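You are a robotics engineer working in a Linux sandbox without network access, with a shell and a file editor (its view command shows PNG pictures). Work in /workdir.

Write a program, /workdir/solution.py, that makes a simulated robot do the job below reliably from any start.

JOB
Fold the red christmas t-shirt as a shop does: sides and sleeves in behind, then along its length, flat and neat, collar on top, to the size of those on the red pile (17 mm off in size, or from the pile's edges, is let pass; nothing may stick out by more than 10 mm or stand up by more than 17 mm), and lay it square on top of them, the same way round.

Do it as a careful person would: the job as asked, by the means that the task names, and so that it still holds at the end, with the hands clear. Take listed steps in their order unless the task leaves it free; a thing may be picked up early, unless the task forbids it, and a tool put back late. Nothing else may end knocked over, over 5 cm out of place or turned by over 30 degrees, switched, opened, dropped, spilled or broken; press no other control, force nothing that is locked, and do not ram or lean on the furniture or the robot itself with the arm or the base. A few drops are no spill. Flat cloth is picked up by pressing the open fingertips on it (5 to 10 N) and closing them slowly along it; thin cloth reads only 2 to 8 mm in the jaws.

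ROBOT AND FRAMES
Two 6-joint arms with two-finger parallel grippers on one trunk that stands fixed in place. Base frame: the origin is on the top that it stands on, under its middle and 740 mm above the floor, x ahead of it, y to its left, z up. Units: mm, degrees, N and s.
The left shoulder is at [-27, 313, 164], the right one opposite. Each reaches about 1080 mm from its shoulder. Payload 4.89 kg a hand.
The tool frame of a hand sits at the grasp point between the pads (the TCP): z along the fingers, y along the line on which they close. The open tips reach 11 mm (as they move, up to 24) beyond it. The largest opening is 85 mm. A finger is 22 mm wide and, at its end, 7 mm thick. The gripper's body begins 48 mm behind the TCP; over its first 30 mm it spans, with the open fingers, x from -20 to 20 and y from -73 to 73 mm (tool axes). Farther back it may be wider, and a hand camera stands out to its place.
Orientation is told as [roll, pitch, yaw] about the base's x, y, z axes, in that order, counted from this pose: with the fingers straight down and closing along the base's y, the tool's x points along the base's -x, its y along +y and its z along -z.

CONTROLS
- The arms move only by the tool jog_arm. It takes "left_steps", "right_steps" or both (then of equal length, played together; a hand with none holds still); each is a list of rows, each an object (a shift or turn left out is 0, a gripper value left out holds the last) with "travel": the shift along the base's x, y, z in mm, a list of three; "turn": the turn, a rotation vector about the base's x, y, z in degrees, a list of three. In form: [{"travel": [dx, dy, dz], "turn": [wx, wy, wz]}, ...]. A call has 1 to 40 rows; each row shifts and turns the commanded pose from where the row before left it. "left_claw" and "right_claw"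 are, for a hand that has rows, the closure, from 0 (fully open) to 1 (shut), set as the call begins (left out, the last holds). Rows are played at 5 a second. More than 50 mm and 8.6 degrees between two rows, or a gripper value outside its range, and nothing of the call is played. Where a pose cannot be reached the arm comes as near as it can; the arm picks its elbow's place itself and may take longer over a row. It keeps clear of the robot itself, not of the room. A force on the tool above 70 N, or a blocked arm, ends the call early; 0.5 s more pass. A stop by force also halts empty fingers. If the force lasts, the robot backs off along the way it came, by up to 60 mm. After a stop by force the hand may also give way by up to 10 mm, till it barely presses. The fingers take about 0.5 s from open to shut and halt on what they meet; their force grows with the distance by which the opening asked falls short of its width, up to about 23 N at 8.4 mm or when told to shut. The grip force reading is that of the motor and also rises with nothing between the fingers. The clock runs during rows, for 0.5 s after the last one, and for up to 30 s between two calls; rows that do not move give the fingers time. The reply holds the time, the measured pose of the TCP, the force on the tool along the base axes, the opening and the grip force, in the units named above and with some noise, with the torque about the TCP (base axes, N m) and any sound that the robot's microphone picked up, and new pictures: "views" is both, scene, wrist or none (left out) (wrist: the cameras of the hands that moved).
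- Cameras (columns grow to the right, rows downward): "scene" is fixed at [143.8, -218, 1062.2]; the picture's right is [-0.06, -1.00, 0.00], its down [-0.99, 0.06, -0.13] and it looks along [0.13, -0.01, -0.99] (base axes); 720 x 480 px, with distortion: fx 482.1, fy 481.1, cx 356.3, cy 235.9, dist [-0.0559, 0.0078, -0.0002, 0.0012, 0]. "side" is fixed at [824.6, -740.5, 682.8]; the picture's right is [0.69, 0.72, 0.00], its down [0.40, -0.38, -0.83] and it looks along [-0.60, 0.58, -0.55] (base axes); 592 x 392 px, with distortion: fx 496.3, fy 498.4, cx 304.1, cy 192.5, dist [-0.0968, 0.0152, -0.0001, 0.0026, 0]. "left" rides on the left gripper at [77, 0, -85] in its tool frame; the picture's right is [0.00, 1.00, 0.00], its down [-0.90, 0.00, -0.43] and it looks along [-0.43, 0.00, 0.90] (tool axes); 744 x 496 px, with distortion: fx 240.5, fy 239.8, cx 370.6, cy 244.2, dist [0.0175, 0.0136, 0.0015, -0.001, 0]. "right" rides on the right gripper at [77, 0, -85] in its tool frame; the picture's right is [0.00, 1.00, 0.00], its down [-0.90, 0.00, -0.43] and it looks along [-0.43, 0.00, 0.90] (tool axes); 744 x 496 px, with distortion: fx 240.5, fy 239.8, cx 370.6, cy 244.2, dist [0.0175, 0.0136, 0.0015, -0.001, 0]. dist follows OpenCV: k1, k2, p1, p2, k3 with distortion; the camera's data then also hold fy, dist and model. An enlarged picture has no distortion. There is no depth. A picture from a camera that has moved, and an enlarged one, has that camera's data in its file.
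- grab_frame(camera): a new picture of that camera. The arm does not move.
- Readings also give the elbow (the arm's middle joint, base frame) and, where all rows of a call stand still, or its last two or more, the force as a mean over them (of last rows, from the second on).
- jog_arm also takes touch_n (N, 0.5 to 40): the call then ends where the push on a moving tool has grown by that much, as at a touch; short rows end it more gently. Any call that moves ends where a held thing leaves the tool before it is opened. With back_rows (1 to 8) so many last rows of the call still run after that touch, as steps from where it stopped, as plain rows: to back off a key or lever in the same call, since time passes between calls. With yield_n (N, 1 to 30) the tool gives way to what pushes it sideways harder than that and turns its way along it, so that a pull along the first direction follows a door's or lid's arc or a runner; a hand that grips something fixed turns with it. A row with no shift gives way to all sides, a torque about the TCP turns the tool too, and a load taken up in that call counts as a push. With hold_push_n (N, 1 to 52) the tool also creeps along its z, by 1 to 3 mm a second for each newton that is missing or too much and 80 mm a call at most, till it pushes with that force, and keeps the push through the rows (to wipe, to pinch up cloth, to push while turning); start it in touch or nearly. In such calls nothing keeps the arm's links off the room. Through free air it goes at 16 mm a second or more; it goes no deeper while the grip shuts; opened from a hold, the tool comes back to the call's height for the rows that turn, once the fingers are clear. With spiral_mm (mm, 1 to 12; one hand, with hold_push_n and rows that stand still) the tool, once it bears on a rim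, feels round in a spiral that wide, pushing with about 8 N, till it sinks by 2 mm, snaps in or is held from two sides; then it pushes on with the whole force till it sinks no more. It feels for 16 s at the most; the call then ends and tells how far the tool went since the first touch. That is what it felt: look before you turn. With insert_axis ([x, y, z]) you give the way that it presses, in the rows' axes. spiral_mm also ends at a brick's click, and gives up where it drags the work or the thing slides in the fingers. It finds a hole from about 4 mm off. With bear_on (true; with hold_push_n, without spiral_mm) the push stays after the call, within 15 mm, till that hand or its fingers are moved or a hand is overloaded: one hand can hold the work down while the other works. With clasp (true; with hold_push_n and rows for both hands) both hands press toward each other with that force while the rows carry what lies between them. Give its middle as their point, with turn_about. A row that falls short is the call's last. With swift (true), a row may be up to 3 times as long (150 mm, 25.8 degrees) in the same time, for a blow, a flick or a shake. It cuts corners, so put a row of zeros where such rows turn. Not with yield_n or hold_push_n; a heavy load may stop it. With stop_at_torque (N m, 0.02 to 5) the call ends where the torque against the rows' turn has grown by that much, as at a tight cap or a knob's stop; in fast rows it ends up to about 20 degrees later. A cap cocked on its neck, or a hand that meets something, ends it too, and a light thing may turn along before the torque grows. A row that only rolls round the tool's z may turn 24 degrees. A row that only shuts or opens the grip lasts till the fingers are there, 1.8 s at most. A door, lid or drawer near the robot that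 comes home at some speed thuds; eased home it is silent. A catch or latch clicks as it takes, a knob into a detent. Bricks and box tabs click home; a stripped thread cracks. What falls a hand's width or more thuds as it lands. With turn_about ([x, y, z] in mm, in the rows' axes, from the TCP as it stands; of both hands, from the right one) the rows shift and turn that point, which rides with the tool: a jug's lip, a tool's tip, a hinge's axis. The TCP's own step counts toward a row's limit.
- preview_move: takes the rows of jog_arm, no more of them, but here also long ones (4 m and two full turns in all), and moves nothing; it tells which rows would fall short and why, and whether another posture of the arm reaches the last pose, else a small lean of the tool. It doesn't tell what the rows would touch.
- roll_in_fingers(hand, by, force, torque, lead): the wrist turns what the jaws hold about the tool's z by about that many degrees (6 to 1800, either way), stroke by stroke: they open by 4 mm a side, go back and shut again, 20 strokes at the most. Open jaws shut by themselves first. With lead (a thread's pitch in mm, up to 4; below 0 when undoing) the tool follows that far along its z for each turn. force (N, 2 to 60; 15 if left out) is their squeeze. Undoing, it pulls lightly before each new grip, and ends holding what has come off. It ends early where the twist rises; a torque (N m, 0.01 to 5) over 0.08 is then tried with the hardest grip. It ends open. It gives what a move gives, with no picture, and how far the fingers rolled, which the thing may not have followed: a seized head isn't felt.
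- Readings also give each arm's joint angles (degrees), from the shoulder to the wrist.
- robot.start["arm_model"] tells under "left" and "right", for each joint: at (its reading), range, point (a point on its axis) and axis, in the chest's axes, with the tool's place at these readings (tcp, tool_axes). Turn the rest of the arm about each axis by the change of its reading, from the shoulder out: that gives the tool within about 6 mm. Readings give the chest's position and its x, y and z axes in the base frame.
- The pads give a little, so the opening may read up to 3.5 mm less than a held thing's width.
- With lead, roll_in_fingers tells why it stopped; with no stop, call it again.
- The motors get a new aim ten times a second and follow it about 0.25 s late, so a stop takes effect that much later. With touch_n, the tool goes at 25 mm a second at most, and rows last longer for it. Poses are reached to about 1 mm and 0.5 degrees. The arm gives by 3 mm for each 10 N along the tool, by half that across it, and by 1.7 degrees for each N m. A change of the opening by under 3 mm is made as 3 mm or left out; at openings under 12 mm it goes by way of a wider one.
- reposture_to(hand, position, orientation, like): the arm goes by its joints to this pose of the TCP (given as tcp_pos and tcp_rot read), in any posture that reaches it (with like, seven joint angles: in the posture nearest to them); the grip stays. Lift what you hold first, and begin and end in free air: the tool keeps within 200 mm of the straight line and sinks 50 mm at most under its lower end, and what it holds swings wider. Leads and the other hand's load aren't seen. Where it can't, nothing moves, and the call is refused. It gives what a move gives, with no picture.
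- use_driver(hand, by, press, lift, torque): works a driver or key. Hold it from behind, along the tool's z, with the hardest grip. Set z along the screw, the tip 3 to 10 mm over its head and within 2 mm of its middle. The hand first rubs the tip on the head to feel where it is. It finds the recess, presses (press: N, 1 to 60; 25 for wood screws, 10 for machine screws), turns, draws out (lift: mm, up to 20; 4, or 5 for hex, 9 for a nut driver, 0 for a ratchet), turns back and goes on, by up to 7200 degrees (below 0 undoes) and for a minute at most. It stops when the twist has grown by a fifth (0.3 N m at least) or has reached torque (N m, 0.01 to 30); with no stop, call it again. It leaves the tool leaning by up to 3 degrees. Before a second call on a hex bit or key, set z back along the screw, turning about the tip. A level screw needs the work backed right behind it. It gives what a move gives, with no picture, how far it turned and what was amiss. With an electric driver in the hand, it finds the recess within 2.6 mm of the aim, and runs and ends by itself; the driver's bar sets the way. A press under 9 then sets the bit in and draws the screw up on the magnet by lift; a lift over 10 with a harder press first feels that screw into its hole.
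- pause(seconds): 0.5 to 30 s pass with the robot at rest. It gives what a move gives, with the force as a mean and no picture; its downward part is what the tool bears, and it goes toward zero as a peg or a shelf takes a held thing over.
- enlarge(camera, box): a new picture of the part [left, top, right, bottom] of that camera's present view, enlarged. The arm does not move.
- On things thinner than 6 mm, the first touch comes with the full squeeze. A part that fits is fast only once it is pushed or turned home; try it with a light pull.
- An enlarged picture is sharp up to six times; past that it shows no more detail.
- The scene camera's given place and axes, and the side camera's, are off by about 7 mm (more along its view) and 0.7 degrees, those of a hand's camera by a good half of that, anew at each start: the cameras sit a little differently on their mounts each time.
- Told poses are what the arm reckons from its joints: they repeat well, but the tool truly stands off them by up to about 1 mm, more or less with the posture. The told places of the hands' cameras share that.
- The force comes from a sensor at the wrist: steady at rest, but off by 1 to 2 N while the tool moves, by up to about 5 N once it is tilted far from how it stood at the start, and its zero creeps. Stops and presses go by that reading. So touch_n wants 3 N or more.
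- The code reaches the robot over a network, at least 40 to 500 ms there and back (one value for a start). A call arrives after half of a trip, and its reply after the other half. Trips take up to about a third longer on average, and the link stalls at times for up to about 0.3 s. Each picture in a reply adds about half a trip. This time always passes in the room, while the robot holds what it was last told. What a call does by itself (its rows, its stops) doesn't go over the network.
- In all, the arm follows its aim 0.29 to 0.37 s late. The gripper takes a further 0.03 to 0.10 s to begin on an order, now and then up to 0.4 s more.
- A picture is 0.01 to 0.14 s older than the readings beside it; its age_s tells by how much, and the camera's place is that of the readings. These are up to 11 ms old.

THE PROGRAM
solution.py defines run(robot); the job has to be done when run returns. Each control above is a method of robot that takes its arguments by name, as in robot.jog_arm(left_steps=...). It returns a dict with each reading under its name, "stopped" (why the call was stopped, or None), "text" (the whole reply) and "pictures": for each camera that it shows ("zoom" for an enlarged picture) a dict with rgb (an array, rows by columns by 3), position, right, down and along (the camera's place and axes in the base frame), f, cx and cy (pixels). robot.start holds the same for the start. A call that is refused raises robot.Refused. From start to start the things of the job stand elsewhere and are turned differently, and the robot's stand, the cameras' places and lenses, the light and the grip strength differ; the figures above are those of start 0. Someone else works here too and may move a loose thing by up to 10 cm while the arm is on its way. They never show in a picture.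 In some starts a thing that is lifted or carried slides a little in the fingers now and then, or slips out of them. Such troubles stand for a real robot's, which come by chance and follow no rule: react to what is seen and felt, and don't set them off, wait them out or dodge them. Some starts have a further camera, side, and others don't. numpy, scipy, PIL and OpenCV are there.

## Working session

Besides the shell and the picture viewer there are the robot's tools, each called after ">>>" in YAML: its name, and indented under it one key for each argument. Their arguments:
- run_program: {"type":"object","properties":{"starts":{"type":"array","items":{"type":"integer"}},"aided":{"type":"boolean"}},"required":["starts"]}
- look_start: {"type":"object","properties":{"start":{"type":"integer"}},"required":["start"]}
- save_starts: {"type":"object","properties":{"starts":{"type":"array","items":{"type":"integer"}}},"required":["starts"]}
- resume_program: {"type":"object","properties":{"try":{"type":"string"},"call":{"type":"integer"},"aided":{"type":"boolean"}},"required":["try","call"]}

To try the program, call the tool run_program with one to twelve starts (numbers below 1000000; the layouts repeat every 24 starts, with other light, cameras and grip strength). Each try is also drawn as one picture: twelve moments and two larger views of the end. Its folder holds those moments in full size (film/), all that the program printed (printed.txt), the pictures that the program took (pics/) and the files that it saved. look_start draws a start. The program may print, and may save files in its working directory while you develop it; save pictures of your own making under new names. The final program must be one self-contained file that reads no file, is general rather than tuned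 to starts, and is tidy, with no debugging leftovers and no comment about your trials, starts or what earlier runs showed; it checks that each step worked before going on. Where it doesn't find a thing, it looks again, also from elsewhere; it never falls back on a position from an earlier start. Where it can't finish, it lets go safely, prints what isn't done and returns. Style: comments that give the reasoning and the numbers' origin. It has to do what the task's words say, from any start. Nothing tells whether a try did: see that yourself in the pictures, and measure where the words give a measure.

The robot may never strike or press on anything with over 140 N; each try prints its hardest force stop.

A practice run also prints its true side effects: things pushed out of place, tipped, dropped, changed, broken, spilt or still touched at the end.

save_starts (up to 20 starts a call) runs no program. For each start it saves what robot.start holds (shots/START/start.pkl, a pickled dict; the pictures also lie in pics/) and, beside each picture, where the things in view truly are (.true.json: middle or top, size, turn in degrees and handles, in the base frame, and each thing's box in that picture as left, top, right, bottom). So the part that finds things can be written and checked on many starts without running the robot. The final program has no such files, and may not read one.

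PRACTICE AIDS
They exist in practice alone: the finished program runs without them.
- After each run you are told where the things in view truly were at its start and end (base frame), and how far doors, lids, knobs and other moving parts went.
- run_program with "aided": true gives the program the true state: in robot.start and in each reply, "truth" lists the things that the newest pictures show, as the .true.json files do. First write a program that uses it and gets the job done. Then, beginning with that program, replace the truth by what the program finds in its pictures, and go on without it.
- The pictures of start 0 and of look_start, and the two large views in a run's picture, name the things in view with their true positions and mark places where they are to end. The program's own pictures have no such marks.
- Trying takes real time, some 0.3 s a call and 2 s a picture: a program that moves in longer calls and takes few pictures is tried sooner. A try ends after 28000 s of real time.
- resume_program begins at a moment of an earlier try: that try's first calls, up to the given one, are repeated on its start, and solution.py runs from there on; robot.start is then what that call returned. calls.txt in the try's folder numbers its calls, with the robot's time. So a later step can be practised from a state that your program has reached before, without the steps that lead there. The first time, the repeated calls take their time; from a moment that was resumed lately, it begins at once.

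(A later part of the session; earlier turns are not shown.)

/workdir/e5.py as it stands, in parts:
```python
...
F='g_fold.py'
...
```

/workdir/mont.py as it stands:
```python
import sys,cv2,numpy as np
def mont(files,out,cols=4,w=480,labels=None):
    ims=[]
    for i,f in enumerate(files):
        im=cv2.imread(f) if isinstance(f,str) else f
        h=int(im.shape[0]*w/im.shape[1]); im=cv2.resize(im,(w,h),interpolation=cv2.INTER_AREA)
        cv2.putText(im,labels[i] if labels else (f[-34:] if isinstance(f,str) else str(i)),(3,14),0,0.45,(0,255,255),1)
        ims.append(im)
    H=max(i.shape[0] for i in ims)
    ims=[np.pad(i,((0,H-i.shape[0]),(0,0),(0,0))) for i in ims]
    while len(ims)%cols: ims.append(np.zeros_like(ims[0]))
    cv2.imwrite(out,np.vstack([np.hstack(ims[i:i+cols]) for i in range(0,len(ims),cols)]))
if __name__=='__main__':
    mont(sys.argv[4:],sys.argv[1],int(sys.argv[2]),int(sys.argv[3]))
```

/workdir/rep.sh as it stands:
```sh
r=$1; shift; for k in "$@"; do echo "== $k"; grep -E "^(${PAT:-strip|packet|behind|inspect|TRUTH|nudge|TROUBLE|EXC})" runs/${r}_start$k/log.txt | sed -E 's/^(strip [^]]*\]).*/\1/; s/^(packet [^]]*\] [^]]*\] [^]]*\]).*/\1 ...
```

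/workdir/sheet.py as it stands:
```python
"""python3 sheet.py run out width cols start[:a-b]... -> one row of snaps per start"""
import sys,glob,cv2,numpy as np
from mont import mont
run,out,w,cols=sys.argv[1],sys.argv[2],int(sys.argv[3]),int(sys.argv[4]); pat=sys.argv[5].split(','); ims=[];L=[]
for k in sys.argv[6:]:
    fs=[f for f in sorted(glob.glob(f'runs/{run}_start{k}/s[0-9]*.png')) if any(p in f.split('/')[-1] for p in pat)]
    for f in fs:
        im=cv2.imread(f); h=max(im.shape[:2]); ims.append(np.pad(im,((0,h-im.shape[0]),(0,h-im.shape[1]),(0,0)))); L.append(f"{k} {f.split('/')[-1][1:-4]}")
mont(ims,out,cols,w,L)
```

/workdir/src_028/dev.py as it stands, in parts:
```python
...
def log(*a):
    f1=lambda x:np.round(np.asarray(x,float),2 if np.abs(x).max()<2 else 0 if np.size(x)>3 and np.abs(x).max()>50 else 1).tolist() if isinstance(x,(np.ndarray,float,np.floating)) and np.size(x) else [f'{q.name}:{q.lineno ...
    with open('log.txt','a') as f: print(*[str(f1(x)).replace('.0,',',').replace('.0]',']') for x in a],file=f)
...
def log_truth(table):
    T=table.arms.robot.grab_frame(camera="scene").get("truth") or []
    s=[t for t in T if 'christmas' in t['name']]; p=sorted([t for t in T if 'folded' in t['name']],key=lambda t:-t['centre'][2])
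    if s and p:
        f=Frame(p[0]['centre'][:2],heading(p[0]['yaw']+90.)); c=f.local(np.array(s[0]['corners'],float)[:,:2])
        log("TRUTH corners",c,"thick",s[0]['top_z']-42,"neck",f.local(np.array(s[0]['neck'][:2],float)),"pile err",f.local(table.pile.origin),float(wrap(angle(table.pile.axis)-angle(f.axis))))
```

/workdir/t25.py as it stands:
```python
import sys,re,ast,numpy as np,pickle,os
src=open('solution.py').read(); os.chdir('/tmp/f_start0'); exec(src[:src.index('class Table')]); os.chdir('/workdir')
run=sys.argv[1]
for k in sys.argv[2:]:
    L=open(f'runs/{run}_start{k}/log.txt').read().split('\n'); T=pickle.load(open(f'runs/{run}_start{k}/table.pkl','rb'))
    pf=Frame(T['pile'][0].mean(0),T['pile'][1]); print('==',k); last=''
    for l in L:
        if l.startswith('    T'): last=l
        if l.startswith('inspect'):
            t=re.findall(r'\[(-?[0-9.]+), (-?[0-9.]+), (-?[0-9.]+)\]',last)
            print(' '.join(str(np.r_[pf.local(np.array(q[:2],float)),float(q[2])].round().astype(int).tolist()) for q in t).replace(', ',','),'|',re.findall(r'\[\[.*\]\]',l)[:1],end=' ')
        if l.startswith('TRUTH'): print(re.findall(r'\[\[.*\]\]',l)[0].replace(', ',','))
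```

```bash
cd /workdir; PAT="strip|packet|   holds|behind|aside|drag|inspect|TRUTH|TROUBLE|EXC|RESULT" sh rep.sh 029 72 73 74 77 80 82 83 86 91 | sed 's/, /,/g; s/TRUTH corners/  T/' | cut -c1-120
```

```text
== 72
strip [183.6,441.1]
packet [186.9,230.7] [-90.1,89.8] 0.88 [-92.7,88.6]
packet [186.6,232.7] [-88.9,91.3] 1.0 [-90.7,90.7]
   holds [5.9,1] [216.5,224.6] [189.1,191.7] 61.9
behind [8.1,8.1] [7.8,7.8] 61
aside -21.7
inspect [0.7,29.5,6.7,-6] [[-6.1,-102.4]] [-6.1,-50.4]
  T [[-87,-137],[89,-136],[82,58],[-93,46]] thick 51.0 neck [-3.6,47.4]
drag [0,2.6] [0,50.4]
inspect [3.6,20.2,10.1,-6.7] [[-6.2,-68.2]] [-6.2,-16.2]
  T [[-87,-133],[90,-122],[81,73],[-74,84]] thick 37.0 neck [-7.5,80.4]
drag [-6.2,-83.2] [7.5,0]
inspect [4.3,22.2,11.4,-6.7] [[-4.1,-71]] [-4.1,-19]
  T [[-81,-135],[90,-122],[81,73],[-75,80]] thick 35.0 neck [-8.8,80]
drag [0,34] [0,19]
inspect [4.3,20.8,11.4,-6] [[-3.8,-66.7]] [-3.8,-14.7]
  T [[-83,-133],[90,-121],[82,75],[-64,99]] thick 35.0 neck [-11.6,85.8]
drag [0,38.3] [0,14.7]
inspect [3.8,18.9,10.4,-3.4] [[-4.9,-61.2]] [-4.9,-9.2]
  T [[-84,-131],[91,-120],[77,83],[-67,103]] thick 36.0 neck [-11.6,90.2]
drag [0,43.8] [0,9.2]
inspect [3.6,19.4,10.7,-3.4] [[-4.7,-61.3]] [-4.7,-9.3]
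  T [[-84,-131],[91,-120],[78,82],[-65,103]] thick 36.0 neck [-10.3,90.7]
RESULT False
== 73
strip [181.8,440.9]
packet [185.9,225.7] [-90.7,86.8] 1.0 [-92.9,86.2]
   holds [0.37,1.85] [211.6,210.6] [190,196.2] 58.0
behind [8.8,9.5] [7.9,8.5] 58
aside -5.1
inspect [4,33.2,11.8,-6.2] [[5.9,-101.6]] [5.9,-49.6]
  T [[-79,-144],[103,-126],[82,69],[-95,60]] thick 32.0 neck [-2.8,62.5]
drag [0,3.4] [0,49.6]
inspect [4.6,22.5,18.9,-6.6] [[3.8,-72.2]] [3.8,-20.2]
  T [[-82,-132],[103,-121],[81,74],[-98,61]] thick 31.0 neck [-3.3,83.6]
drag [0,32.8] [0,20.2]
inspect [5.2,20.7,19.3,-4.6] [[3.9,-67.9]] [3.9,-15.9]
  T [[-82,-129],[102,-119],[49,104],[-98,61]] thick 32.0 neck [-3.9,87.1]
drag [0,37.1] [0,15.9]
inspect [4.6,19.1,19.4,-2] [[3.8,-64.8]] [3.8,-12.8]
  T [[-83,-127],[102,-118],[49,106],[-98,61]] thick 33.0 neck [-3.6,90.3]
drag [0,40.2] [0,12.8]
inspect [5.1,18.4,20,-0.6] [[3.5,-63.1]] [3.5,-11.1]
  T [[-83,-127],[102,-117],[50,107],[-97,62]] thick 34.0 neck [-2.8,92.1]
drag [0,41.9] [0,11.1]
inspect [4.7,18.1,20,-0.5] [[3.9,-62.7]] [3.9,-10.7]
  T [[-83,-127],[102,-117],[50,108],[-97,62]] thick 34.0 neck [-2.8,92.1]
RESULT False
== 74
strip [184.4,445]
packet [189.5,227.3] [-93.7,94.1] 0.84 [-88.9,83.5]
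   holds [0.6,3.2] [216,226.8] [189.8,198.7] 58.0
behind [7.9,7.6] [7.3,6.3] 58
aside -0.4
inspect [1.7,31.1,13,-5.5] [[10.1,-106.3]] [10.1,-54.3]
  T [[-62,-140],[107,-135],[81,62],[-93,52]] thick 32.0 neck [-11.4,48.3]
drag [0,-1.3] [0,54.3]
inspect [1.5,25.6,16.2,-5.8] [[9.2,-78.9]] [9.2,-26.9]
  T [[-65,-138],[104,-128],[92,62],[-94,53]] thick 30.0 neck [-10,71.5]
drag [0,26.1] [0,26.9]
inspect [0.5,21.7,18.4,-5.4] [[9.2,-59.3]] [9.2,-7.3]
  T [[-64,-131],[104,-115],[78,80],[-62,103]] thick 34.0 neck [-8.3,90.6]
drag [9.2,-74.3] [-11,0]
inspect [0.5,22.6,14.1,-5.6] [[6.2,-61.6]] [6.2,-9.6]
  T [[-64,-133],[101,-116],[79,80],[-78,86]] thick 33.0 neck [-8.3,89.6]
drag [6.2,-76.6] [-7.4,0]
inspect [0.6,22.6,11.1,-5.9] [[4.2,-63]] [4.2,-11]
  T [[-65,-133],[99,-117],[80,80],[-77,86]] thick 33.0 neck [-8.3,89.6]
drag [0,42] [0,11]
inspect [0.5,21.1,12.6,-5.1] [[5,-58.6]] [5,-6.6]
  T [[99,-115],[83,79],[-60,105],[-64,-130]] thick 35.0 neck [-5.4,90.8]
RESULT False
== 77
strip [180.6,441.7]
packet [181.5,233.3] [-90.3,90.8] 0.98 [-86.3,78.8]
   holds [1.6,4.3] [232.2,218.9] [185.2,191.6] 66.0
behind [6.8,8.3] [6.8,7.5] 66
aside -14.8
inspect [-0.9,31,-2.6,-1.4] [[13.3,-109.3]] [13.3,-57.3]
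  T [[-88,-135],[74,-122],[78,50],[-90,51]] thick 47.0 neck [19.9,22.6]
drag [0,-4.3] [0,57.3]
inspect [-0.2,29.8,-2.6,-1.3] [[12.2,-108.5]] [12.2,-56.5]
  T [[-89,-132],[74,-120],[80,55],[-90,52]] thick 41.0 neck [18.7,54.3]
drag [0,-3.5] [0,56.5]
inspect [1.7,20,-2.6,-1.2] [[7.6,-84.4]] [7.6,-32.4]
  T [[-94,-127],[69,-116],[75,86],[-68,82]] thick 41.0 neck [22.5,73.6]
drag [0,20.6] [0,32.4]
inspect [6.4,16.1,-2.6,-1.8] [[5.1,-76.6]] [5.1,-24.6]
  T [[-98,-119],[66,-113],[78,89],[-66,92]] thick 43.0 neck [24.3,79.4]
drag [0,28.4] [0,24.6]
inspect [7.7,16.6,-2.7,-1.7] [[5.3,-73.3]] [5.3,-21.3]
  T [[-99,-115],[65,-114],[79,92],[-68,96]] thick 43.0 neck [24.7,84.8]
drag [0,31.7] [0,21.3]
inspect [9,13.3,-3.3,3.5] [[3.7,-63.6]] [3.7,-11.6]
  T [[-100,-113],[64,-109],[78,93],[-68,97]] thick 45.0 neck [24.2,88.3]
RESULT False
  T [[-494,234],[-168,72],[-205,358],[-460,319]] thick 7.0 neck [-397.5,307.4]
== 80
strip [188.7,439.5]
packet [187.7,240.2] [-89.9,89.7] 1.0 [-96.3,89.1]
   holds [0.4,4.7] [232,229.7] [160.8,190.2] 66.0
behind [4.8,4.4] [4.8,4.4] 66
TROUBLE the fingers caught only one half of the packet ['
packet [187.4,231.5] [-91.6,93.7] 0.98 [-97.6,87.6]
   holds [0,4.1] [215.7,216.4] [176.4,204.2] 70.0
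behind [8.8,7.5] [7.5,7.5] 70
aside -6.8
inspect [4.6,13.4,7.1,-1.4] [[-1.3,-78.6]] [-1.3,-26.6]
  T [[86,-110],[89,84],[-96,62],[-93,-101]] thick 51.0 neck [9.6,74.1]
drag [0,26.4] [0,26.6]
inspect [4.7,10,7.1,-1.1] [[-1.6,-69.3]] [-1.6,-17.3]
  T [[86,-106],[90,84],[-76,84],[-92,-98]] thick 42.0 neck [9.5,86.2]
drag [0,35.7] [0,17.3]
inspect [5.4,10.3,7,-1.3] [[-2.2,-68.2]] [-2.2,-16.2]
  T [[86,-106],[91,84],[-77,85],[-92,-97]] thick 41.0 neck [8.3,89.1]
drag [0,36.8] [0,16.2]
inspect [6,9.3,7.1,-1.3] [[-1.4,-64.6]] [-1.4,-12.6]
  T [[86,-104],[91,85],[-75,90],[-92,-94]] thick 40.0 neck [6.8,94]
drag [0,40.4] [0,12.6]
inspect [5.7,8.1,8.2,-1.9] [[-0.7,-60.6]] [-0.7,-8.6]
  T [[86,-102],[91,85],[-77,92],[-92,-92]] thick 39.0 neck [6.5,97.9]
drag [0,44.4] [0,8.6]
inspect [5.2,7.6,8.5,-1.6] [[-0.4,-59.3]] [-0.4,-7.3]
  T [[86,-102],[91,85],[-77,93],[-92,-91]] thick 39.0 neck [6.4,98.9]
RESULT True
== 82
strip [182.7,434.2]
packet [181.5,232.6] [-90.5,86.6] 1.0 [-89.2,76.3]
TROUBLE a move ended early: stopped in row 2 (left hand):
== 83
strip [184,440.4]
packet [185.2,231.7] [-92,92.5] 0.95 [-92.2,90.7]
   holds [3.1,5.3] [224.6,214] [193.2,196.8] 60.4
behind [7.6,7.1] [7.1,7.1] 60
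aside -14.5
inspect [14.3,14.3,2.7,-1.8] [[-0.3,-91.9]] [-0.3,-39.9]
  T [[-99,-107],[75,-109],[82,78],[-90,76]] thick 50.0 neck [12.9,55.8]
drag [0,13.1] [0,39.9]
inspect [14.2,12.6,3.2,-1.8] [[-0.1,-89.4]] [-0.1,-37.4]
  T [[-100,-104],[74,-109],[83,77],[-91,77]] thick 45.0 neck [12.3,67]
drag [0,15.6] [0,37.4]
inspect [13.3,2.1,2.4,-1.9] [[2,-70.4]] [2,-18.4]
  T [[-99,-97],[73,-102],[86,85],[-94,78]] thick 48.0 neck [9.7,87.5]
drag [0,34.6] [0,18.4]
inspect [13.4,-1.4,1.4,-1.8] [[3,-62.7]] [3,-10.7]
  T [[-98,-95],[73,-100],[87,87],[-94,79]] thick 47.0 neck [10.2,91.4]
drag [0,42.3] [0,10.7]
inspect [13.5,-1.6,1.8,-1.8] [[3,-62.2]] [3,-10.2]
  T [[-98,-94],[73,-100],[87,87],[-94,79]] thick 47.0 neck [10.5,93.4]
drag [0,42.8] [0,10.2]
inspect [13.3,-2.5,1.7,-1.6] [[3.2,-60.7]] [3.2,-8.7]
  T [[-98,-94],[73,-100],[87,88],[-94,79]] thick 47.0 neck [10.6,94.4]
RESULT True
== 86
strip [186.3,442.8]
packet [189.4,233.1] [-92,90.5] 1.0 [-92.8,91.9]
   holds [3.4,2.9] [219.1,224.1] [190.5,192.5] 60.5
behind [8.4,8.4] [8,7.7] 60
aside -18.0
inspect [7.2,26.6,3.2,-0.9] [[-5.1,-105.4]] [-5.1,-53.4]
  T [[-91,-140],[89,-124],[89,31],[-92,42]] thick 43.0 neck [-8.1,48.1]
drag [0,-0.36] [0,53.4]
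inspect [7.9,27.8,0.7,-1.3] [[-11.1,-87]] [-11.1,-35]
  T [[-95,-136],[85,-123],[86,50],[-89,66]] thick 47.0 neck [-3.5,67.6]
drag [0,18] [0,35]
inspect [8,27.6,1.1,-1.2] [[-10.5,-82.9]] [-10.5,-30.9]
  T [[-95,-137],[84,-123],[82,57],[-86,69]] thick 47.0 neck [-1.4,71.2]
drag [0,22.1] [0,30.9]
inspect [9.1,28.1,1.5,-1.2] [[-12.4,-75.1]] [-12.4,-23.1]
  T [[-97,-135],[80,-123],[84,58],[-78,80]] thick 48.0 neck [-0.3,75]
drag [0,29.9] [0,23.1]
inspect [10.1,26.8,0.9,-1.6] [[-13.1,-69.8]] [-13.1,-17.8]
  T [[-98,-131],[78,-119],[85,59],[-77,82]] thick 49.0 neck [0.8,78.8]
drag [-13.1,-84.8] [15.8,0]
inspect [4.7,30,7.3,-0.9] [[-1.5,-73.7]] [-1.5,-21.7]
  T [[-90,-135],[86,-120],[86,66],[-78,80]] thick 39.0 neck [-0.5,78.2]
RESULT False
  T [[-189,-35],[-179,160],[-386,240],[-528,84]] thick 0.0 neck [-477.2,168]
== 91
strip [182.6,451.6]
TROUBLE the fingers did not catch the cloth ['fold_length
strip [186.4,436.6]
packet [197.7,237.2] [-87.2,93.8] 1.0 [-78.8,93.7]
   holds [0.34,0.46] [222.2,220.8] [177.1,172.5] 66.0
behind [7.6,6.8] [7.2,5.2] 66
aside -0.13
inspect [10.9,34.1,6,-6.6] [[-23.1,-100.6]] [-23.1,-48.6]
  T [[69,-145],[92,26],[-101,45],[-107,-143]] thick 37.0 neck [-32.5,48.9]
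drag [0,4.4] [0,48.6]
inspect [11.6,32.3,8.6,-6.2] [[-22.8,-88.7]] [-22.8,-36.7]
  T [[69,-143],[96,26],[-105,54],[-105,-141]] thick 30.0 neck [-31.5,64]
drag [0,16.3] [0,36.7]
inspect [13.9,32.1,11.4,-6.2] [[-21.8,-68.6]] [-21.8,-16.6]
  T [[67,-144],[99,26],[-105,66],[-106,-131]] thick 34.0 neck [-29.4,76.1]
drag [-21.8,-83.6] [26.1,0]
inspect [6,32.5,12.7,-5.7] [[-7,-75.1]] [-7,-23.1]
  T [[71,-138],[101,27],[-105,59],[-97,-135]] thick 33.0 neck [-29.9,74.5]
drag [0,29.9] [0,23.1]
inspect [5.7,26.4,12.9,-5.9] [[-12.3,-64.6]] [-12.3,-12.6]
  T [[71,-140],[102,27],[-105,69],[-102,-129]] thick 35.0 neck [-29.2,78.6]
drag [-12.3,-79.6] [14.7,0]
inspect [5.6,29.3,14.5,-5.9] [[-5.2,-68.3]] [-5.2,-16.3]
  T [[74,-139],[104,28],[-99,71],[-96,-132]] thick 36.0 neck [-29.2,78.6]
RESULT False
```

```bash
cd /workdir && python3 sheet.py 029 v/m.png 260 7 _final,zfinal 72 73 74 77 80 83 86 91
```

```text
(no output)
```

View /workdir/v/m.png

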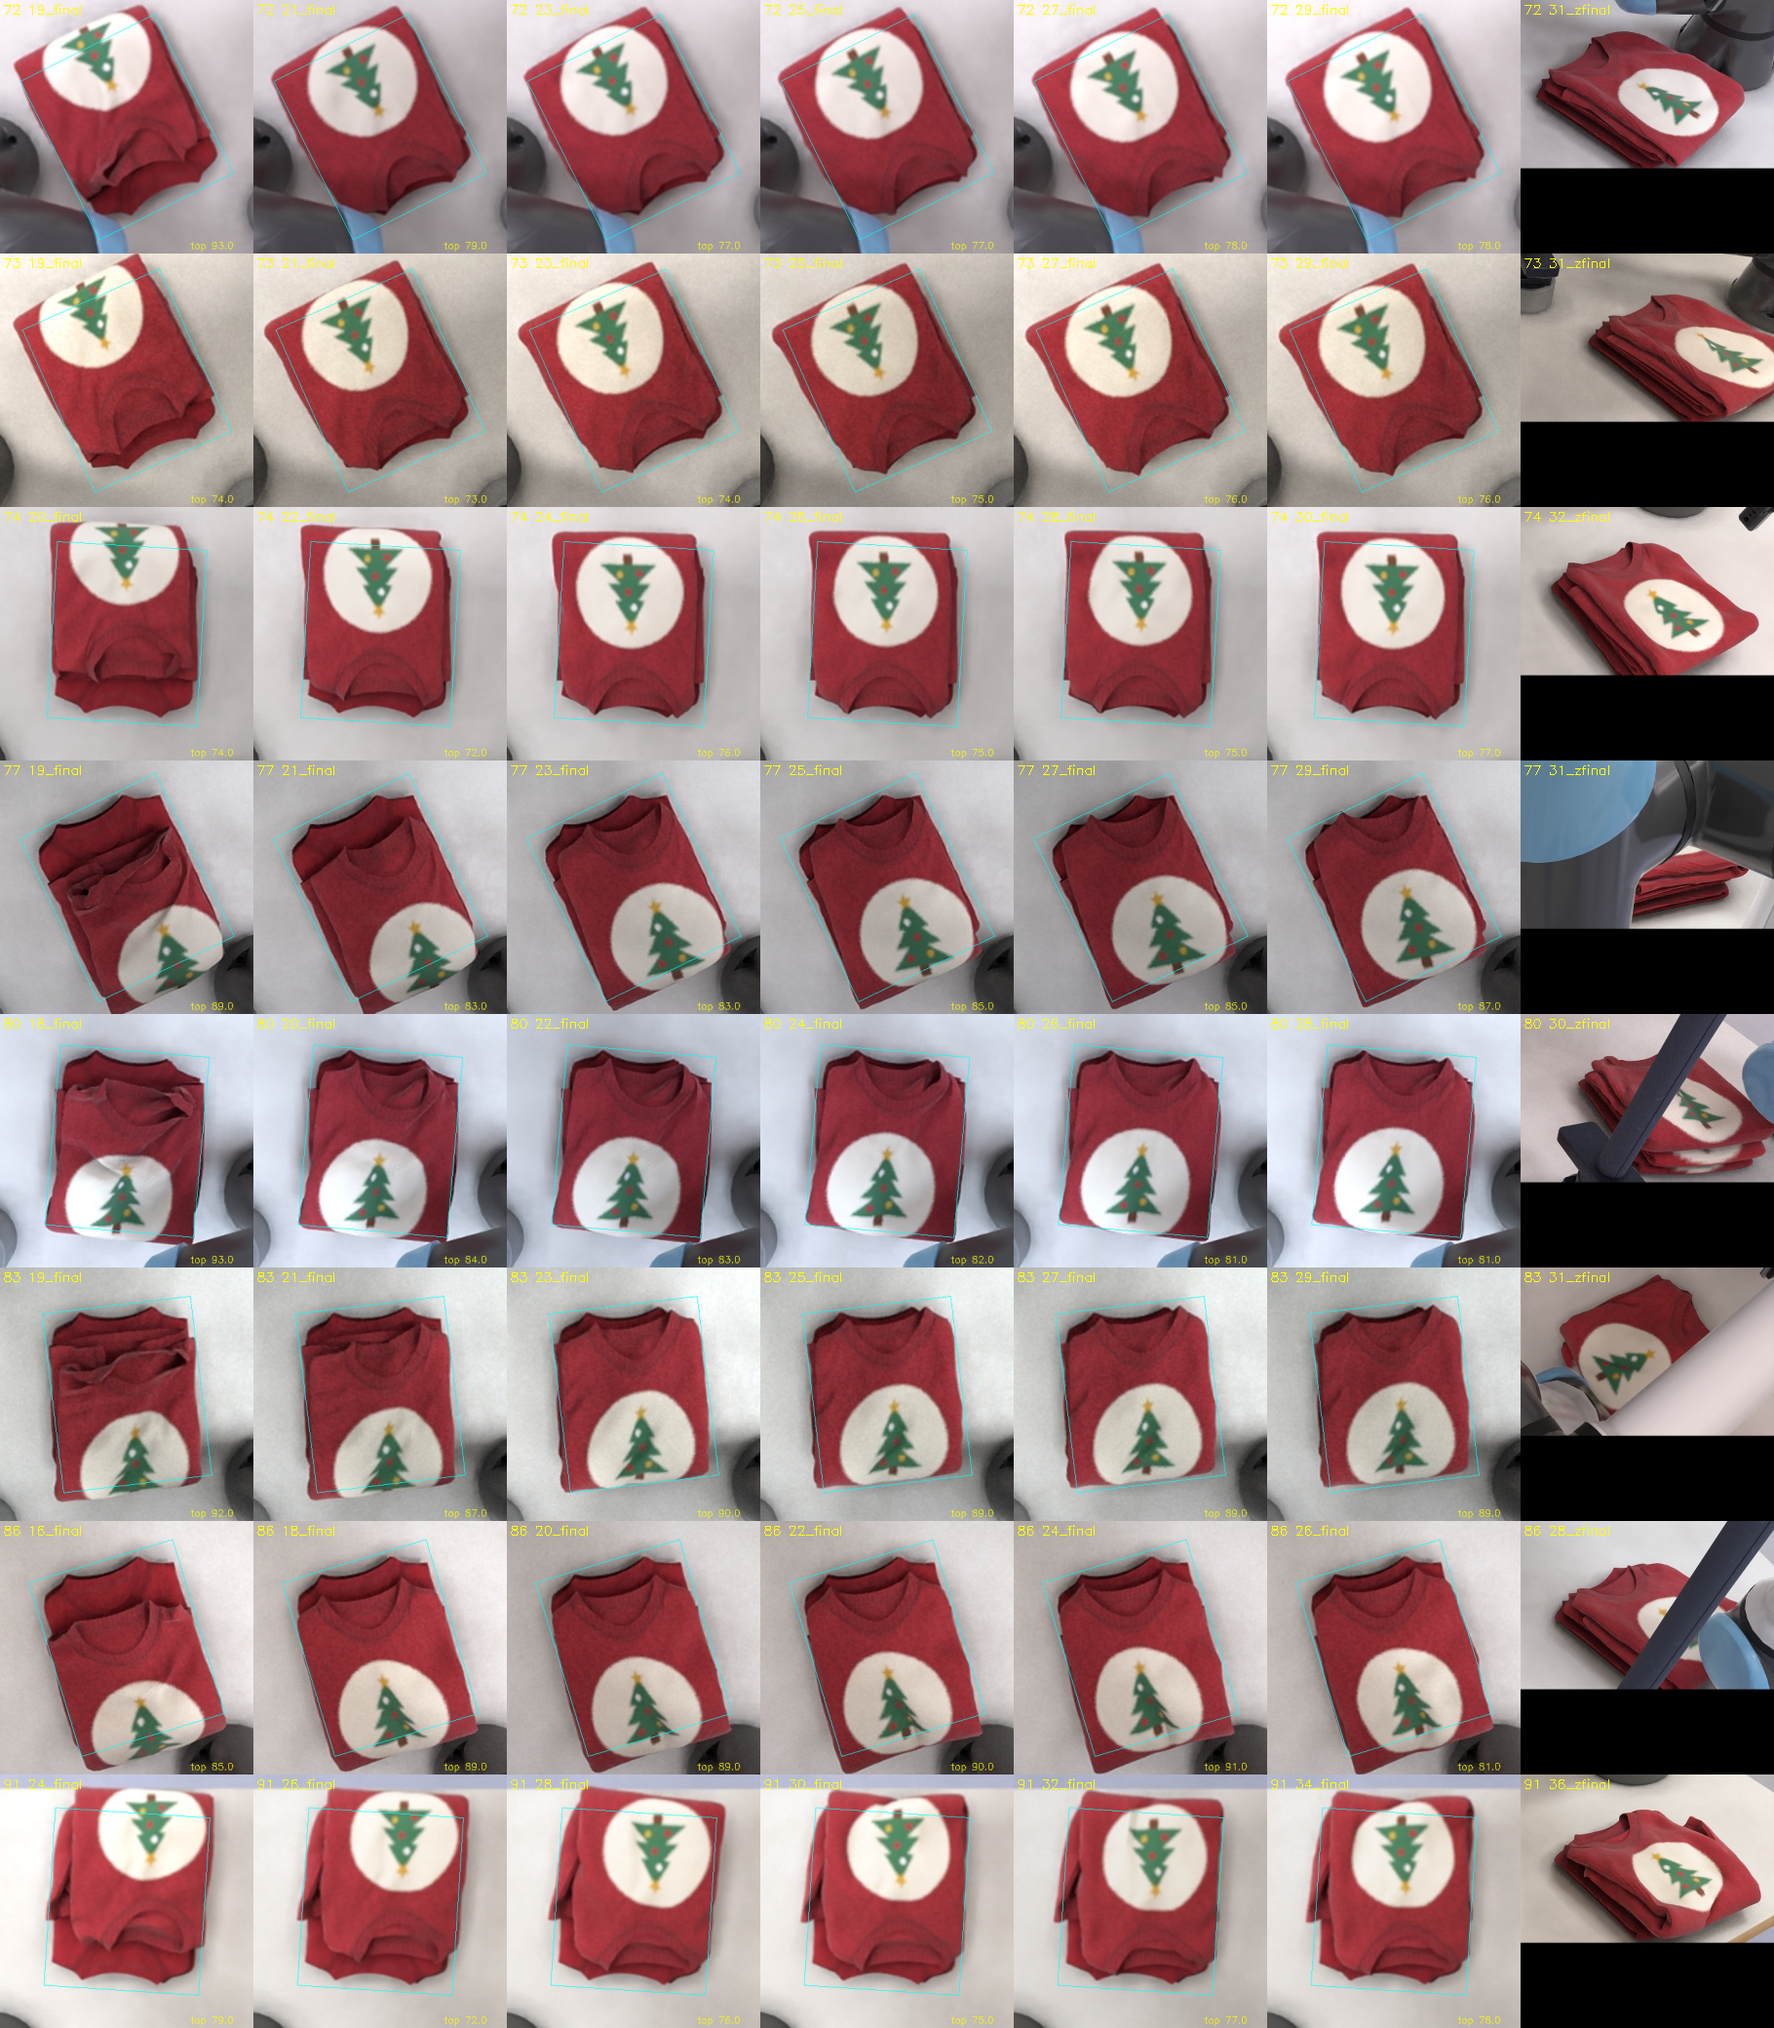

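```bash
cd /workdir && cat > t26.py <<'E'
import sys,re,ast,numpy as np
run=sys.argv[1]
for k in sys.argv[2:]:
    L=open(f'runs/{run}_start{k}/log.txt').read().split('\n'); print('==',k)
    I=[i for i,l in enumerate(L) if l.startswith('drag ')]
    for i in I:
        a=ast.literal_eval(re.findall(r'\[[^]]*\]$',[l for l in L[:i] if l.startswith('inspect')][-1])[0]); j=[n for n in range(i,len(L)) if L[n].startswith('inspect')][0]
        b=ast.literal_eval(re.findall(r'\[[^]]*\]$',L[j])[0]); s=''
        for l in L[i:j]:
            if re.match(r'   (drag/press|square_up/drag)',l):
                m=re.findall(r'\| (\[[^]]*\]) F(\[[^]]*\])',l); m=min(((ast.literal_eval(p),f) for p,f in m),key=lambda x:x[0][2]); s+=f'z{m[0][2]}{m[1]} '; lean=m[0][4:]
        print(L[i].split('] ')[1].replace(', ',','),'->',np.round(np.subtract(b,a)).astype(int),lean,s)
E
python3 t26.py 029 72 73 77 80 86 91 | cut -c1-190
```

```text
== 72
[0,50.4] -> [ 0 34] [-6, -3] z73[0,0,-1] z43[0,0,0] z43[0,0,0] z40[0,0,1] z38[0,0,2] z38[1,1,1] z88[0,0,-1] 
[7.5,0] -> [ 2 -3] [26, 9] z78[1,0,1] z48[1,0,1] z47[1,0,1] z44[1,0,2] z42[0,1,4] z42[2,-1,3] z92[1,0,0] 
[0,19] -> [0 4] [-5, -3] z73[0,0,0] z43[0,0,0] z42[0,0,0] z39[0,0,2] z38[0,0,3] z38[1,0,1] z88[0,0,-1] 
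[0,14.7] -> [-1  6] [-6, -3] z73[0,0,0] z43[0,0,0] z42[0,0,0] z39[0,0,1] z36[0,0,3] z36[1,1,2] z86[0,0,-1] 
[0,9.2] -> [0 0] [-5, -3] z73[-1,0,0] z43[0,0,0] z42[0,0,0] z39[0,0,1] z36[0,0,3] z36[1,1,1] z86[0,0,-1] 
== 73
[0,49.6] -> [-2 29] [-3, -1] z76[0,0,0] z46[0,0,0] z45[0,0,1] z42[0,0,1] z39[0,0,2] z37[0,0,5] z37[1,0,2] z87[0,0,-1] 
[0,20.2] -> [0 4] [-3, -2] z76[0,0,0] z46[0,0,0] z45[0,0,0] z42[0,0,1] z39[0,0,1] z36[0,0,4] z36[2,1,2] z86[0,0,-1] 
[0,15.9] -> [0 3] [-3, -2] z76[0,0,0] z46[0,0,0] z45[0,0,0] z42[0,0,0] z39[0,0,1] z36[0,1,3] z36[2,0,2] z86[0,0,0] 
[0,12.8] -> [0 2] [-3, -2] z75[0,0,0] z45[0,0,1] z45[0,0,0] z42[0,0,1] z39[0,0,1] z37[0,0,3] z37[1,1,2] z87[-1,0,0] 
[0,11.1] -> [0 0] [-3, -2] z75[0,0,0] z45[0,0,0] z45[0,0,0] z42[0,0,0] z39[0,0,2] z37[0,0,4] z37[1,1,1] z87[0,0,0] 
== 77
[0,57.3] -> [-1  1] [9, 4] z85[-1,-1,0] z55[-1,0,1] z54[-1,0,1] z52[-1,0,2] z50[-1,-1,2] z48[-1,0,2] z45[-1,0,2] z44[0,0,3] z42[-1,0,0] z92[0,-1,0] 
[0,56.5] -> [-5 24] [9, 4] z85[-1,0,1] z55[-1,-1,1] z54[-1,-1,1] z51[-1,-1,1] z48[-1,0,1] z45[-2,0,2] z43[-2,0,4] z41[-2,-1,1] z91[-1,-1,0] 
[0,32.4] -> [-2  8] [6, 3] z84[-1,-1,0] z54[-1,-1,1] z53[0,-1,1] z50[-1,0,1] z47[-1,0,1] z44[-1,-1,2] z42[-2,-1,2] z40[-1,0,3] z38[-1,-1,1] z88[-1,-1,0] 
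[0,24.6] -> [0 3] [5, 3] z83[-1,-1,1] z53[0,0,0] z52[0,0,0] z49[-1,0,1] z46[-1,0,1] z43[-1,0,2] z41[-1,0,2] z39[-2,-1,4] z37[-1,-2,2] z87[-1,0,0] 
[0,21.3] -> [-2 10] [5, 3] z83[0,-1,1] z53[-1,0,1] z52[-1,0,1] z49[-1,-1,1] z46[-1,0,1] z43[-1,-1,1] z40[-2,-1,2] z38[-2,-1,3] z37[-2,-2,2] z87[0,0,0] 
== 80
[0,26.6] -> [0 9] [22, 0] z88[-1,3,2] z58[-1,3,2] z57[-1,2,3] z54[-1,2,2] z51[-1,2,2] z48[-1,3,3] z45[-2,3,4] z44[-1,3,4] z42[-2,2,2] z92[-1,2,1] 
[0,17.3] -> [-1  1] [21, 1] z87[-1,2,2] z57[-2,2,2] z56[-1,2,2] z53[-1,2,2] z50[-2,2,2] z47[-2,3,3] z44[-2,2,4] z43[-2,2,2] z93[-1,2,1] 
[0,16.2] -> [1 4] [21, 1] z87[-2,2,2] z57[-1,3,2] z56[-1,2,2] z53[-2,3,2] z50[-2,3,2] z47[-2,2,3] z44[-2,3,4] z42[-2,2,5] z40[-2,2,2] z90[-2,2,1] 
[0,12.6] -> [1 4] [21, 1] z87[-1,2,2] z57[-1,2,2] z56[-1,2,2] z53[-1,2,2] z50[-1,2,2] z47[-2,2,2] z44[-2,2,3] z42[-2,2,5] z41[-3,2,2] z91[-1,2,1] 
[0,8.6] -> [0 1] [21, 2] z87[-1,2,2] z57[-1,2,2] z56[-1,2,2] z53[-1,2,2] z50[-2,2,3] z48[-2,2,2] z45[-2,3,3] z43[-2,2,5] z41[-2,2,3] z91[-2,2,1] 
== 86
[0,53.4] -> [-6 18] [6, 2] z82[-1,2,-1] z52[-1,1,-1] z51[-1,0,-1] z48[-1,1,-1] z45[0,1,0] z42[-1,1,1] z41[-2,1,1] z39[-2,0,0] z89[-1,0,0] 
[0,35] -> [1 4] [2, 1] z81[-1,1,0] z51[-1,1,0] z50[-1,1,0] z47[0,0,0] z44[-1,1,0] z41[-1,1,1] z39[-1,1,2] z37[-1,0,0] z87[-1,1,0] 
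[0,30.9] -> [-2  8] [2, 1] z81[0,1,0] z51[-1,1,0] z50[-1,0,0] z47[-1,0,0] z44[-1,1,-1] z41[-1,1,0] z38[-2,1,2] z36[-2,1,2] z86[-1,1,-1] 
[0,23.1] -> [-1  5] [2, 1] z81[-1,1,0] z51[-1,1,-1] z49[-1,1,-1] z46[-1,1,-1] z43[-1,1,0] z40[-1,1,0] z37[-2,2,2] z36[-2,1,3] z34[-3,1,3] z84[-1,1,-1] 
[15.8,0] -> [12 -4] [30, 12] z86[0,0,-2] z56[-2,0,-2] z55[-2,1,-1] z53[-2,0,-1] z51[-1,1,-1] z49[-1,0,0] z48[-1,2,-1] z98[-1,0,-3] 
== 91
[0,48.6] -> [ 0 12] [13, -4] z77[-1,1,0] z47[0,1,2] z47[-1,1,2] z45[0,1,2] z44[-1,1,2] z44[0,1,1] z94[-1,1,0] 
[0,36.7] -> [ 1 20] [13, -4] z78[-1,1,1] z48[0,1,2] z47[-1,1,2] z45[0,1,2] z43[0,1,3] z43[0,1,1] z93[-1,1,0] 
[26.1,0] -> [15 -6] [0, 0] z77[0,0,0] z47[0,0,0] z46[0,0,0] z43[0,0,1] z40[0,0,2] z38[0,0,3] z38[0,-1,2] z88[1,0,0] 
[0,23.1] -> [-5 11] [12, -4] z78[0,0,1] z48[0,1,1] z47[0,1,0] z44[1,2,1] z41[0,1,1] z38[-1,1,3] z37[-1,1,4] z36[1,1,0] z86[0,1,0] 
[14.7,0] -> [ 7 -4] [0, 0] z77[0,0,0] z47[0,0,0] z46[0,0,0] z43[0,0,1] z40[0,0,1] z37[0,0,3] z37[0,-2,3] z87[0,0,0] 
```

```bash
cd /workdir && PAT="spread|ready|hem |span|TROUBLE|tip|tail" sh rep.sh 029 75 79 88 | sed 's/, /,/g' | cut -c1-90; python3 sheet.py 029 v/m.png 200 9 shirt,tail 75 79 88; grep -B8 -A2 "^TROUBLE" runs/029_start82/log.txt | grep -v "    T" | cut -c1-200
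```

```text
== 75
ready? 0.19 0.28 [529.1,-69] 160.3 False
spread 0.19 False False False []
tip [114.3,50] [0.52,-0.85]
tail [363.1,-146.4] [-0.21,-0.98]
span 482.4
ready? 0.14 0.27 [-37.2,-0.6] -40.3 False
spread 0.27 False False True [1]
span 455.1
ready? 0.45 0.27 [338.2,-170.2] 171.8 False
spread 0.27 False False False []
tip [312.8,-314.7] [-0.6,0.8]
tail [240.2,-88.9] [0.47,-0.88]
span 526.2
ready? 0.13 0.23 [-58.2,-301.1] 39.8 False
spread 0.23 False True True [0]
hem 77.2 -102.8 -10 [1,0] [272,39.3] [0.1,-0.99]
span 319.1
ready? 0.68 0.59 [162.5,-158] 5.7 False
spread 0.35 True True False []
hem -89.7 -89.7 -1000 [0,1] [272,39.3] [0.1,-0.99]
span 319.4
ready? 0.93 0.81 [104.5,-161] -0.86 True
spread 0.55 True True False []
hem -83.1 -83.1 1000 [0,1] [272,39.3] [0.1,-0.99]
span 305.8
ready? 0.81 0.71 [279.7,31.7] -83.1 True
spread 0.54 True True False []
tip [264.3,-404.6] [-0.04,1]
tail [341,-118.3] [0.15,-0.99]
span 500.8
ready? 0.07 0.13 [-116.4,-132.7] -13.1 False
spread 0.13 False False True [0]
span 348.5
== 79
ready? 0.09 0.3 [452.1,2.6] -127.8 False
spread 0.21 False False False []
tip [63.5,-101.1] [0.69,-0.72]
tail [348.8,-185.6] [-0.13,-0.99]
span 492.2
ready? 0.1 0.2 [-59.6,-80] -36.2 False
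spread 0.2 False False False [1]
tip [357.7,-93.6] [-0.87,-0.49]
tail [395.6,-142.3] [-0.25,-0.97]
span 507.9
ready? 0.12 0.12 [-123.7,-195.4] 15.6 False
spread 0.12 False False True [1]
span 367.9
ready? 0.19 0.23 [-20.9,-144.2] -6.5 True
spread 0.23 False False False []
tip [411.7,-159.5] [-1,0.06]
tail [333.3,-303] [-0.15,-0.99]
span 369.9
ready? 0.19 0.3 [20,-83.3] -47.2 False
spread 0.3 False False True [0]
span 378.8
ready? 0.34 0.27 [165.5,29.3] -69.8 True
spread 0.24 False False False []
tip [411.7,-186.4] [-1,-0.03]
tail [359.3,-290.8] [-0.06,-1]
span 377.5
ready? 0.11 0.24 [15.3,-56] -53.6 False
spread 0.24 False True True [0]
hem 125.4 -54.6 -10 [1,0] [276.5,-9.3] [0.1,-1]
span 320.4
ready? 0.62 0.49 [144,-201.4] 6.4 False
spread 0.31 False True False []
hem -99.0 -99.0 -10 [0,1] [276.5,-9.3] [0.1,-1]
TROUBLE the fingers did not catch the cloth ['lay_by_hem:
== 88
ready? 0.04 0.19 [15.8,-197.9] 63.6 False
spread 0.19 False False False []
tip [383.2,-9.8] [-0.95,0.33]
tail [347.9,52.8] [0.07,1]
span 462.9
ready? 0.34 0.21 [295.4,55.7] -162.3 False
spread 0.21 False False False [0]
tip [331.1,-86.1] [-0.93,0.36]
tail [260.4,15.5] [0.56,0.83]
span 350.5
ready? 0.14 0.24 [45,-115.2] 54.6 False
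spread 0.24 False True True [0]
hem 80.3 80.3 -10 [0,1] [330,-110] [0.17,0.98]
span 319.6
ready? 0.42 0.25 [255.9,111.5] -73.0 False
spread 0.25 False False False []
tip [142.2,-102.6] [0.73,0.69]
tail [376.6,69.3] [-0.19,0.98]
span 446.9
ready? 0.21 0.28 [88.1,-92.7] 58.1 False
spread 0.28 False True True [1]
hem -133.8 46.2 -10 [1,0] [330,-110] [0.17,0.98]
TROUBLE the fingers did not catch the cloth ['lay_by_hem:
   drag/press 335.7 | [391,200,10,-168,3,1] F[1,0,6] 21.6/1 | [385,70,7,12,-3,-1] F[0,-1,6] 21.6/0
   slide/drag 337.0 | [377,200,10,-168,3,1] F[2,0,5] 21.6/1 | [371,70,7,12,-3,-1] F[3,1,5] 21.6/0
   slide/drag 338.4 | [377,200,60,-168,3,1] F[0,0,0] 21.6/0 | [371,70,57,12,-3,-1] F[0,0,-1] 21.6/0
    ! ['stopped in row 2 (left hand): the held thing left the tool; the commanded pose is now the measured one']
TROUBLE a move ended early: stopped in row 2 (left hand): the held thing left the tool; the commanded pose is now the measured one ['drag:1469', 'shift:384', 'move:380', 'play:368']
real 2172.9 23.8
```

View /workdir/v/m.png

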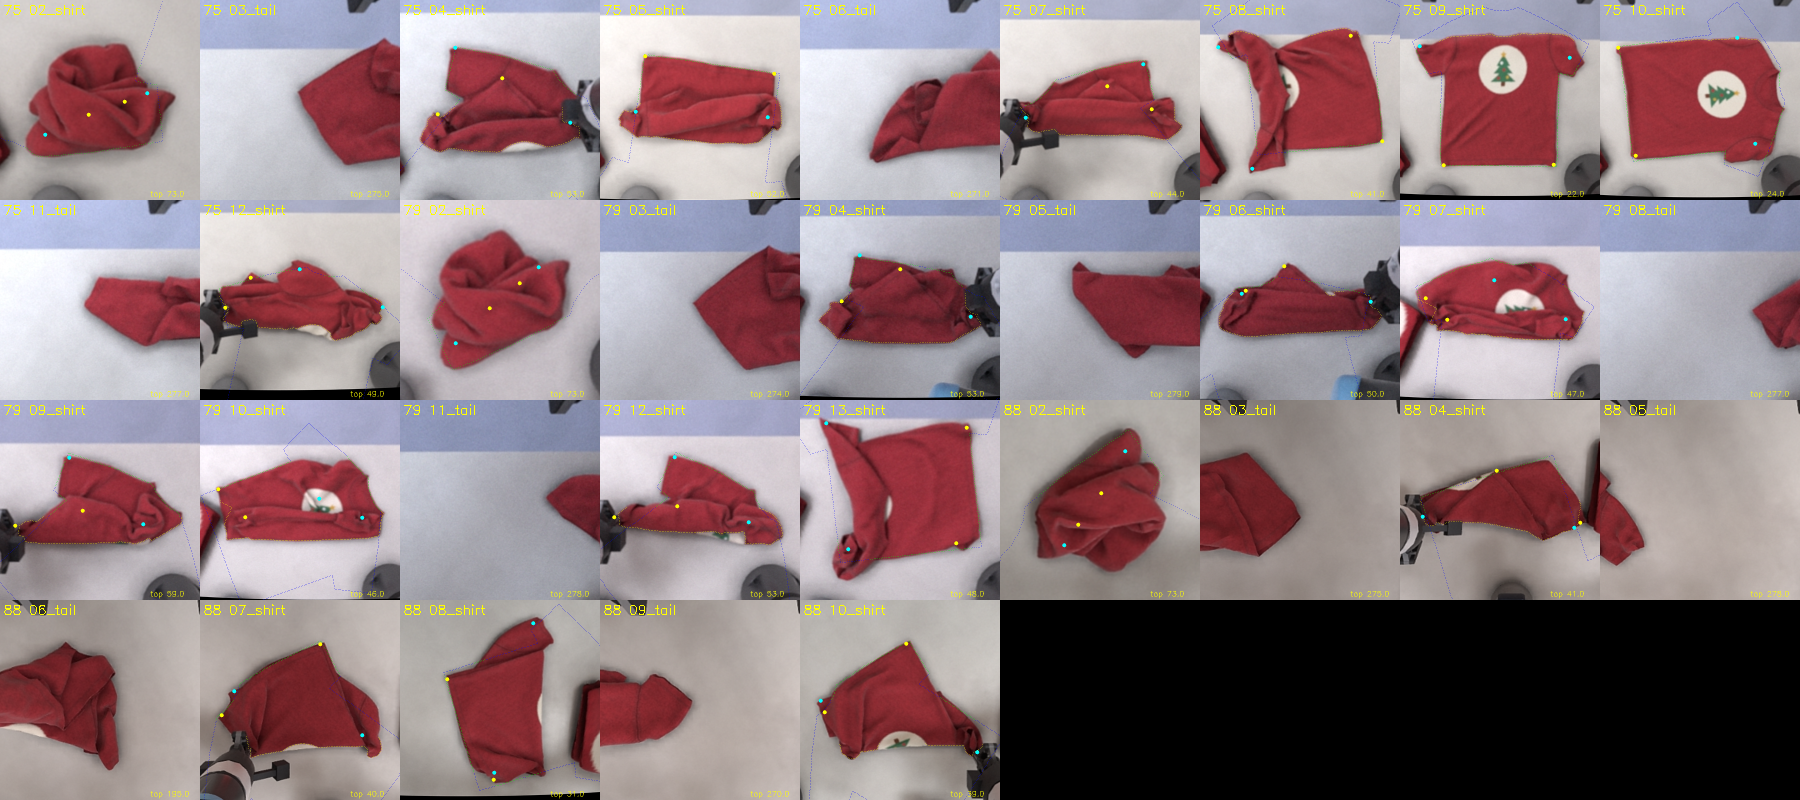

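```bash
cd /workdir && python3 t25.py 029 72 73 74 77 80 83 86 91 | awk '/^==/{if(l)print l; print; n=0; l=""; next} {n++; if(n==1)print; else l=$0} END{print l}' | sed "s/\['//; s/'\]//" | cut -c1-170; python3 sheet.py 029 v/m.png 420 4 zheld,zfinal 72 74 80 83 86 77
```

```text
== 72
[-35,53,53] [36,48,65] [80,17,53] [6,-27,62] [-2,50,57] | [[-6.1, -102.4]] [[-87,-137],[89,-136],[82,58],[-93,46]]
[-34,62,49] [35,57,50] [82,25,52] [10,-12,61] [-9,94,43] | [[-4.7, -61.3]] [[-84,-131],[91,-120],[78,82],[-65,103]]
== 73
[-19,52,51] [32,62,54] [70,14,52] [12,4,52] [-1,64,48] | [[5.9, -101.6]] [[-79,-144],[103,-126],[82,69],[-95,60]]
[-19,55,52] [31,65,50] [70,24,52] [12,15,54] [-1,94,43] | [[3.9, -62.7]] [[-83,-127],[102,-117],[50,108],[-97,62]]
== 74
[-39,53,52] [22,56,47] [70,3,51] [-50,-12,51] [-10,50,51] | [[10.1, -106.3]] [[-62,-140],[107,-135],[81,62],[-93,52]]
[-37,61,50] [22,59,46] [72,17,52] [-53,11,51] [-3,93,43] | [[5, -58.6]] [[99,-115],[83,79],[-60,105],[-64,-130]]
== 77
[-32,49,50] [24,22,59] [59,-1,53] [-43,-1,52] [21,21,80] | [[13.3, -109.3]] [[-88,-135],[74,-122],[78,50],[-90,51]]
[[-494,234],[-168,72],[-205,358],[-460,319]]
== 80
[-44,62,52] [26,62,59] [6,32,58] [-27,-4,60] [10,70,59] | [[-1.3, -78.6]] [[86,-110],[89,84],[-96,62],[-93,-101]]
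[-45,66,49] [29,62,56] [6,36,57] [-28,1,61] [7,95,43] | [[-0.4, -59.3]] [[86,-102],[91,85],[-77,93],[-92,-91]]
== 83
[-35,65,56] [16,54,47] [9,11,66] [-50,12,51] [13,54,71] | [[-0.3, -91.9]] [[-99,-107],[75,-109],[82,78],[-90,76]]
[-34,72,51] [16,58,47] [7,17,67] [-52,17,51] [11,92,43] | [[3.2, -60.7]] [[-98,-94],[73,-100],[87,88],[-94,79]]
== 86
[-36,40,51] [29,24,56] [49,-20,53] [-61,-7,52] [-7,46,50] | [[-5.1, -105.4]] [[-91,-140],[89,-124],[89,31],[-92,42]]
[[-189,-35],[-179,160],[-386,240],[-528,84]]
== 91
[-45,39,51] [99,19,60] [79,-14,49] [-35,-7,55] [-13,51,48] | [[-23.1, -100.6]] [[69,-145],[92,26],[-101,45],[-107,-143]]
[-47,36,43] [106,24,52] [82,-10,46] [-31,-2,56] [-9,80,43] | [[-5.2, -68.3]] [[74,-139],[104,28],[-99,71],[-96,-132]]
```

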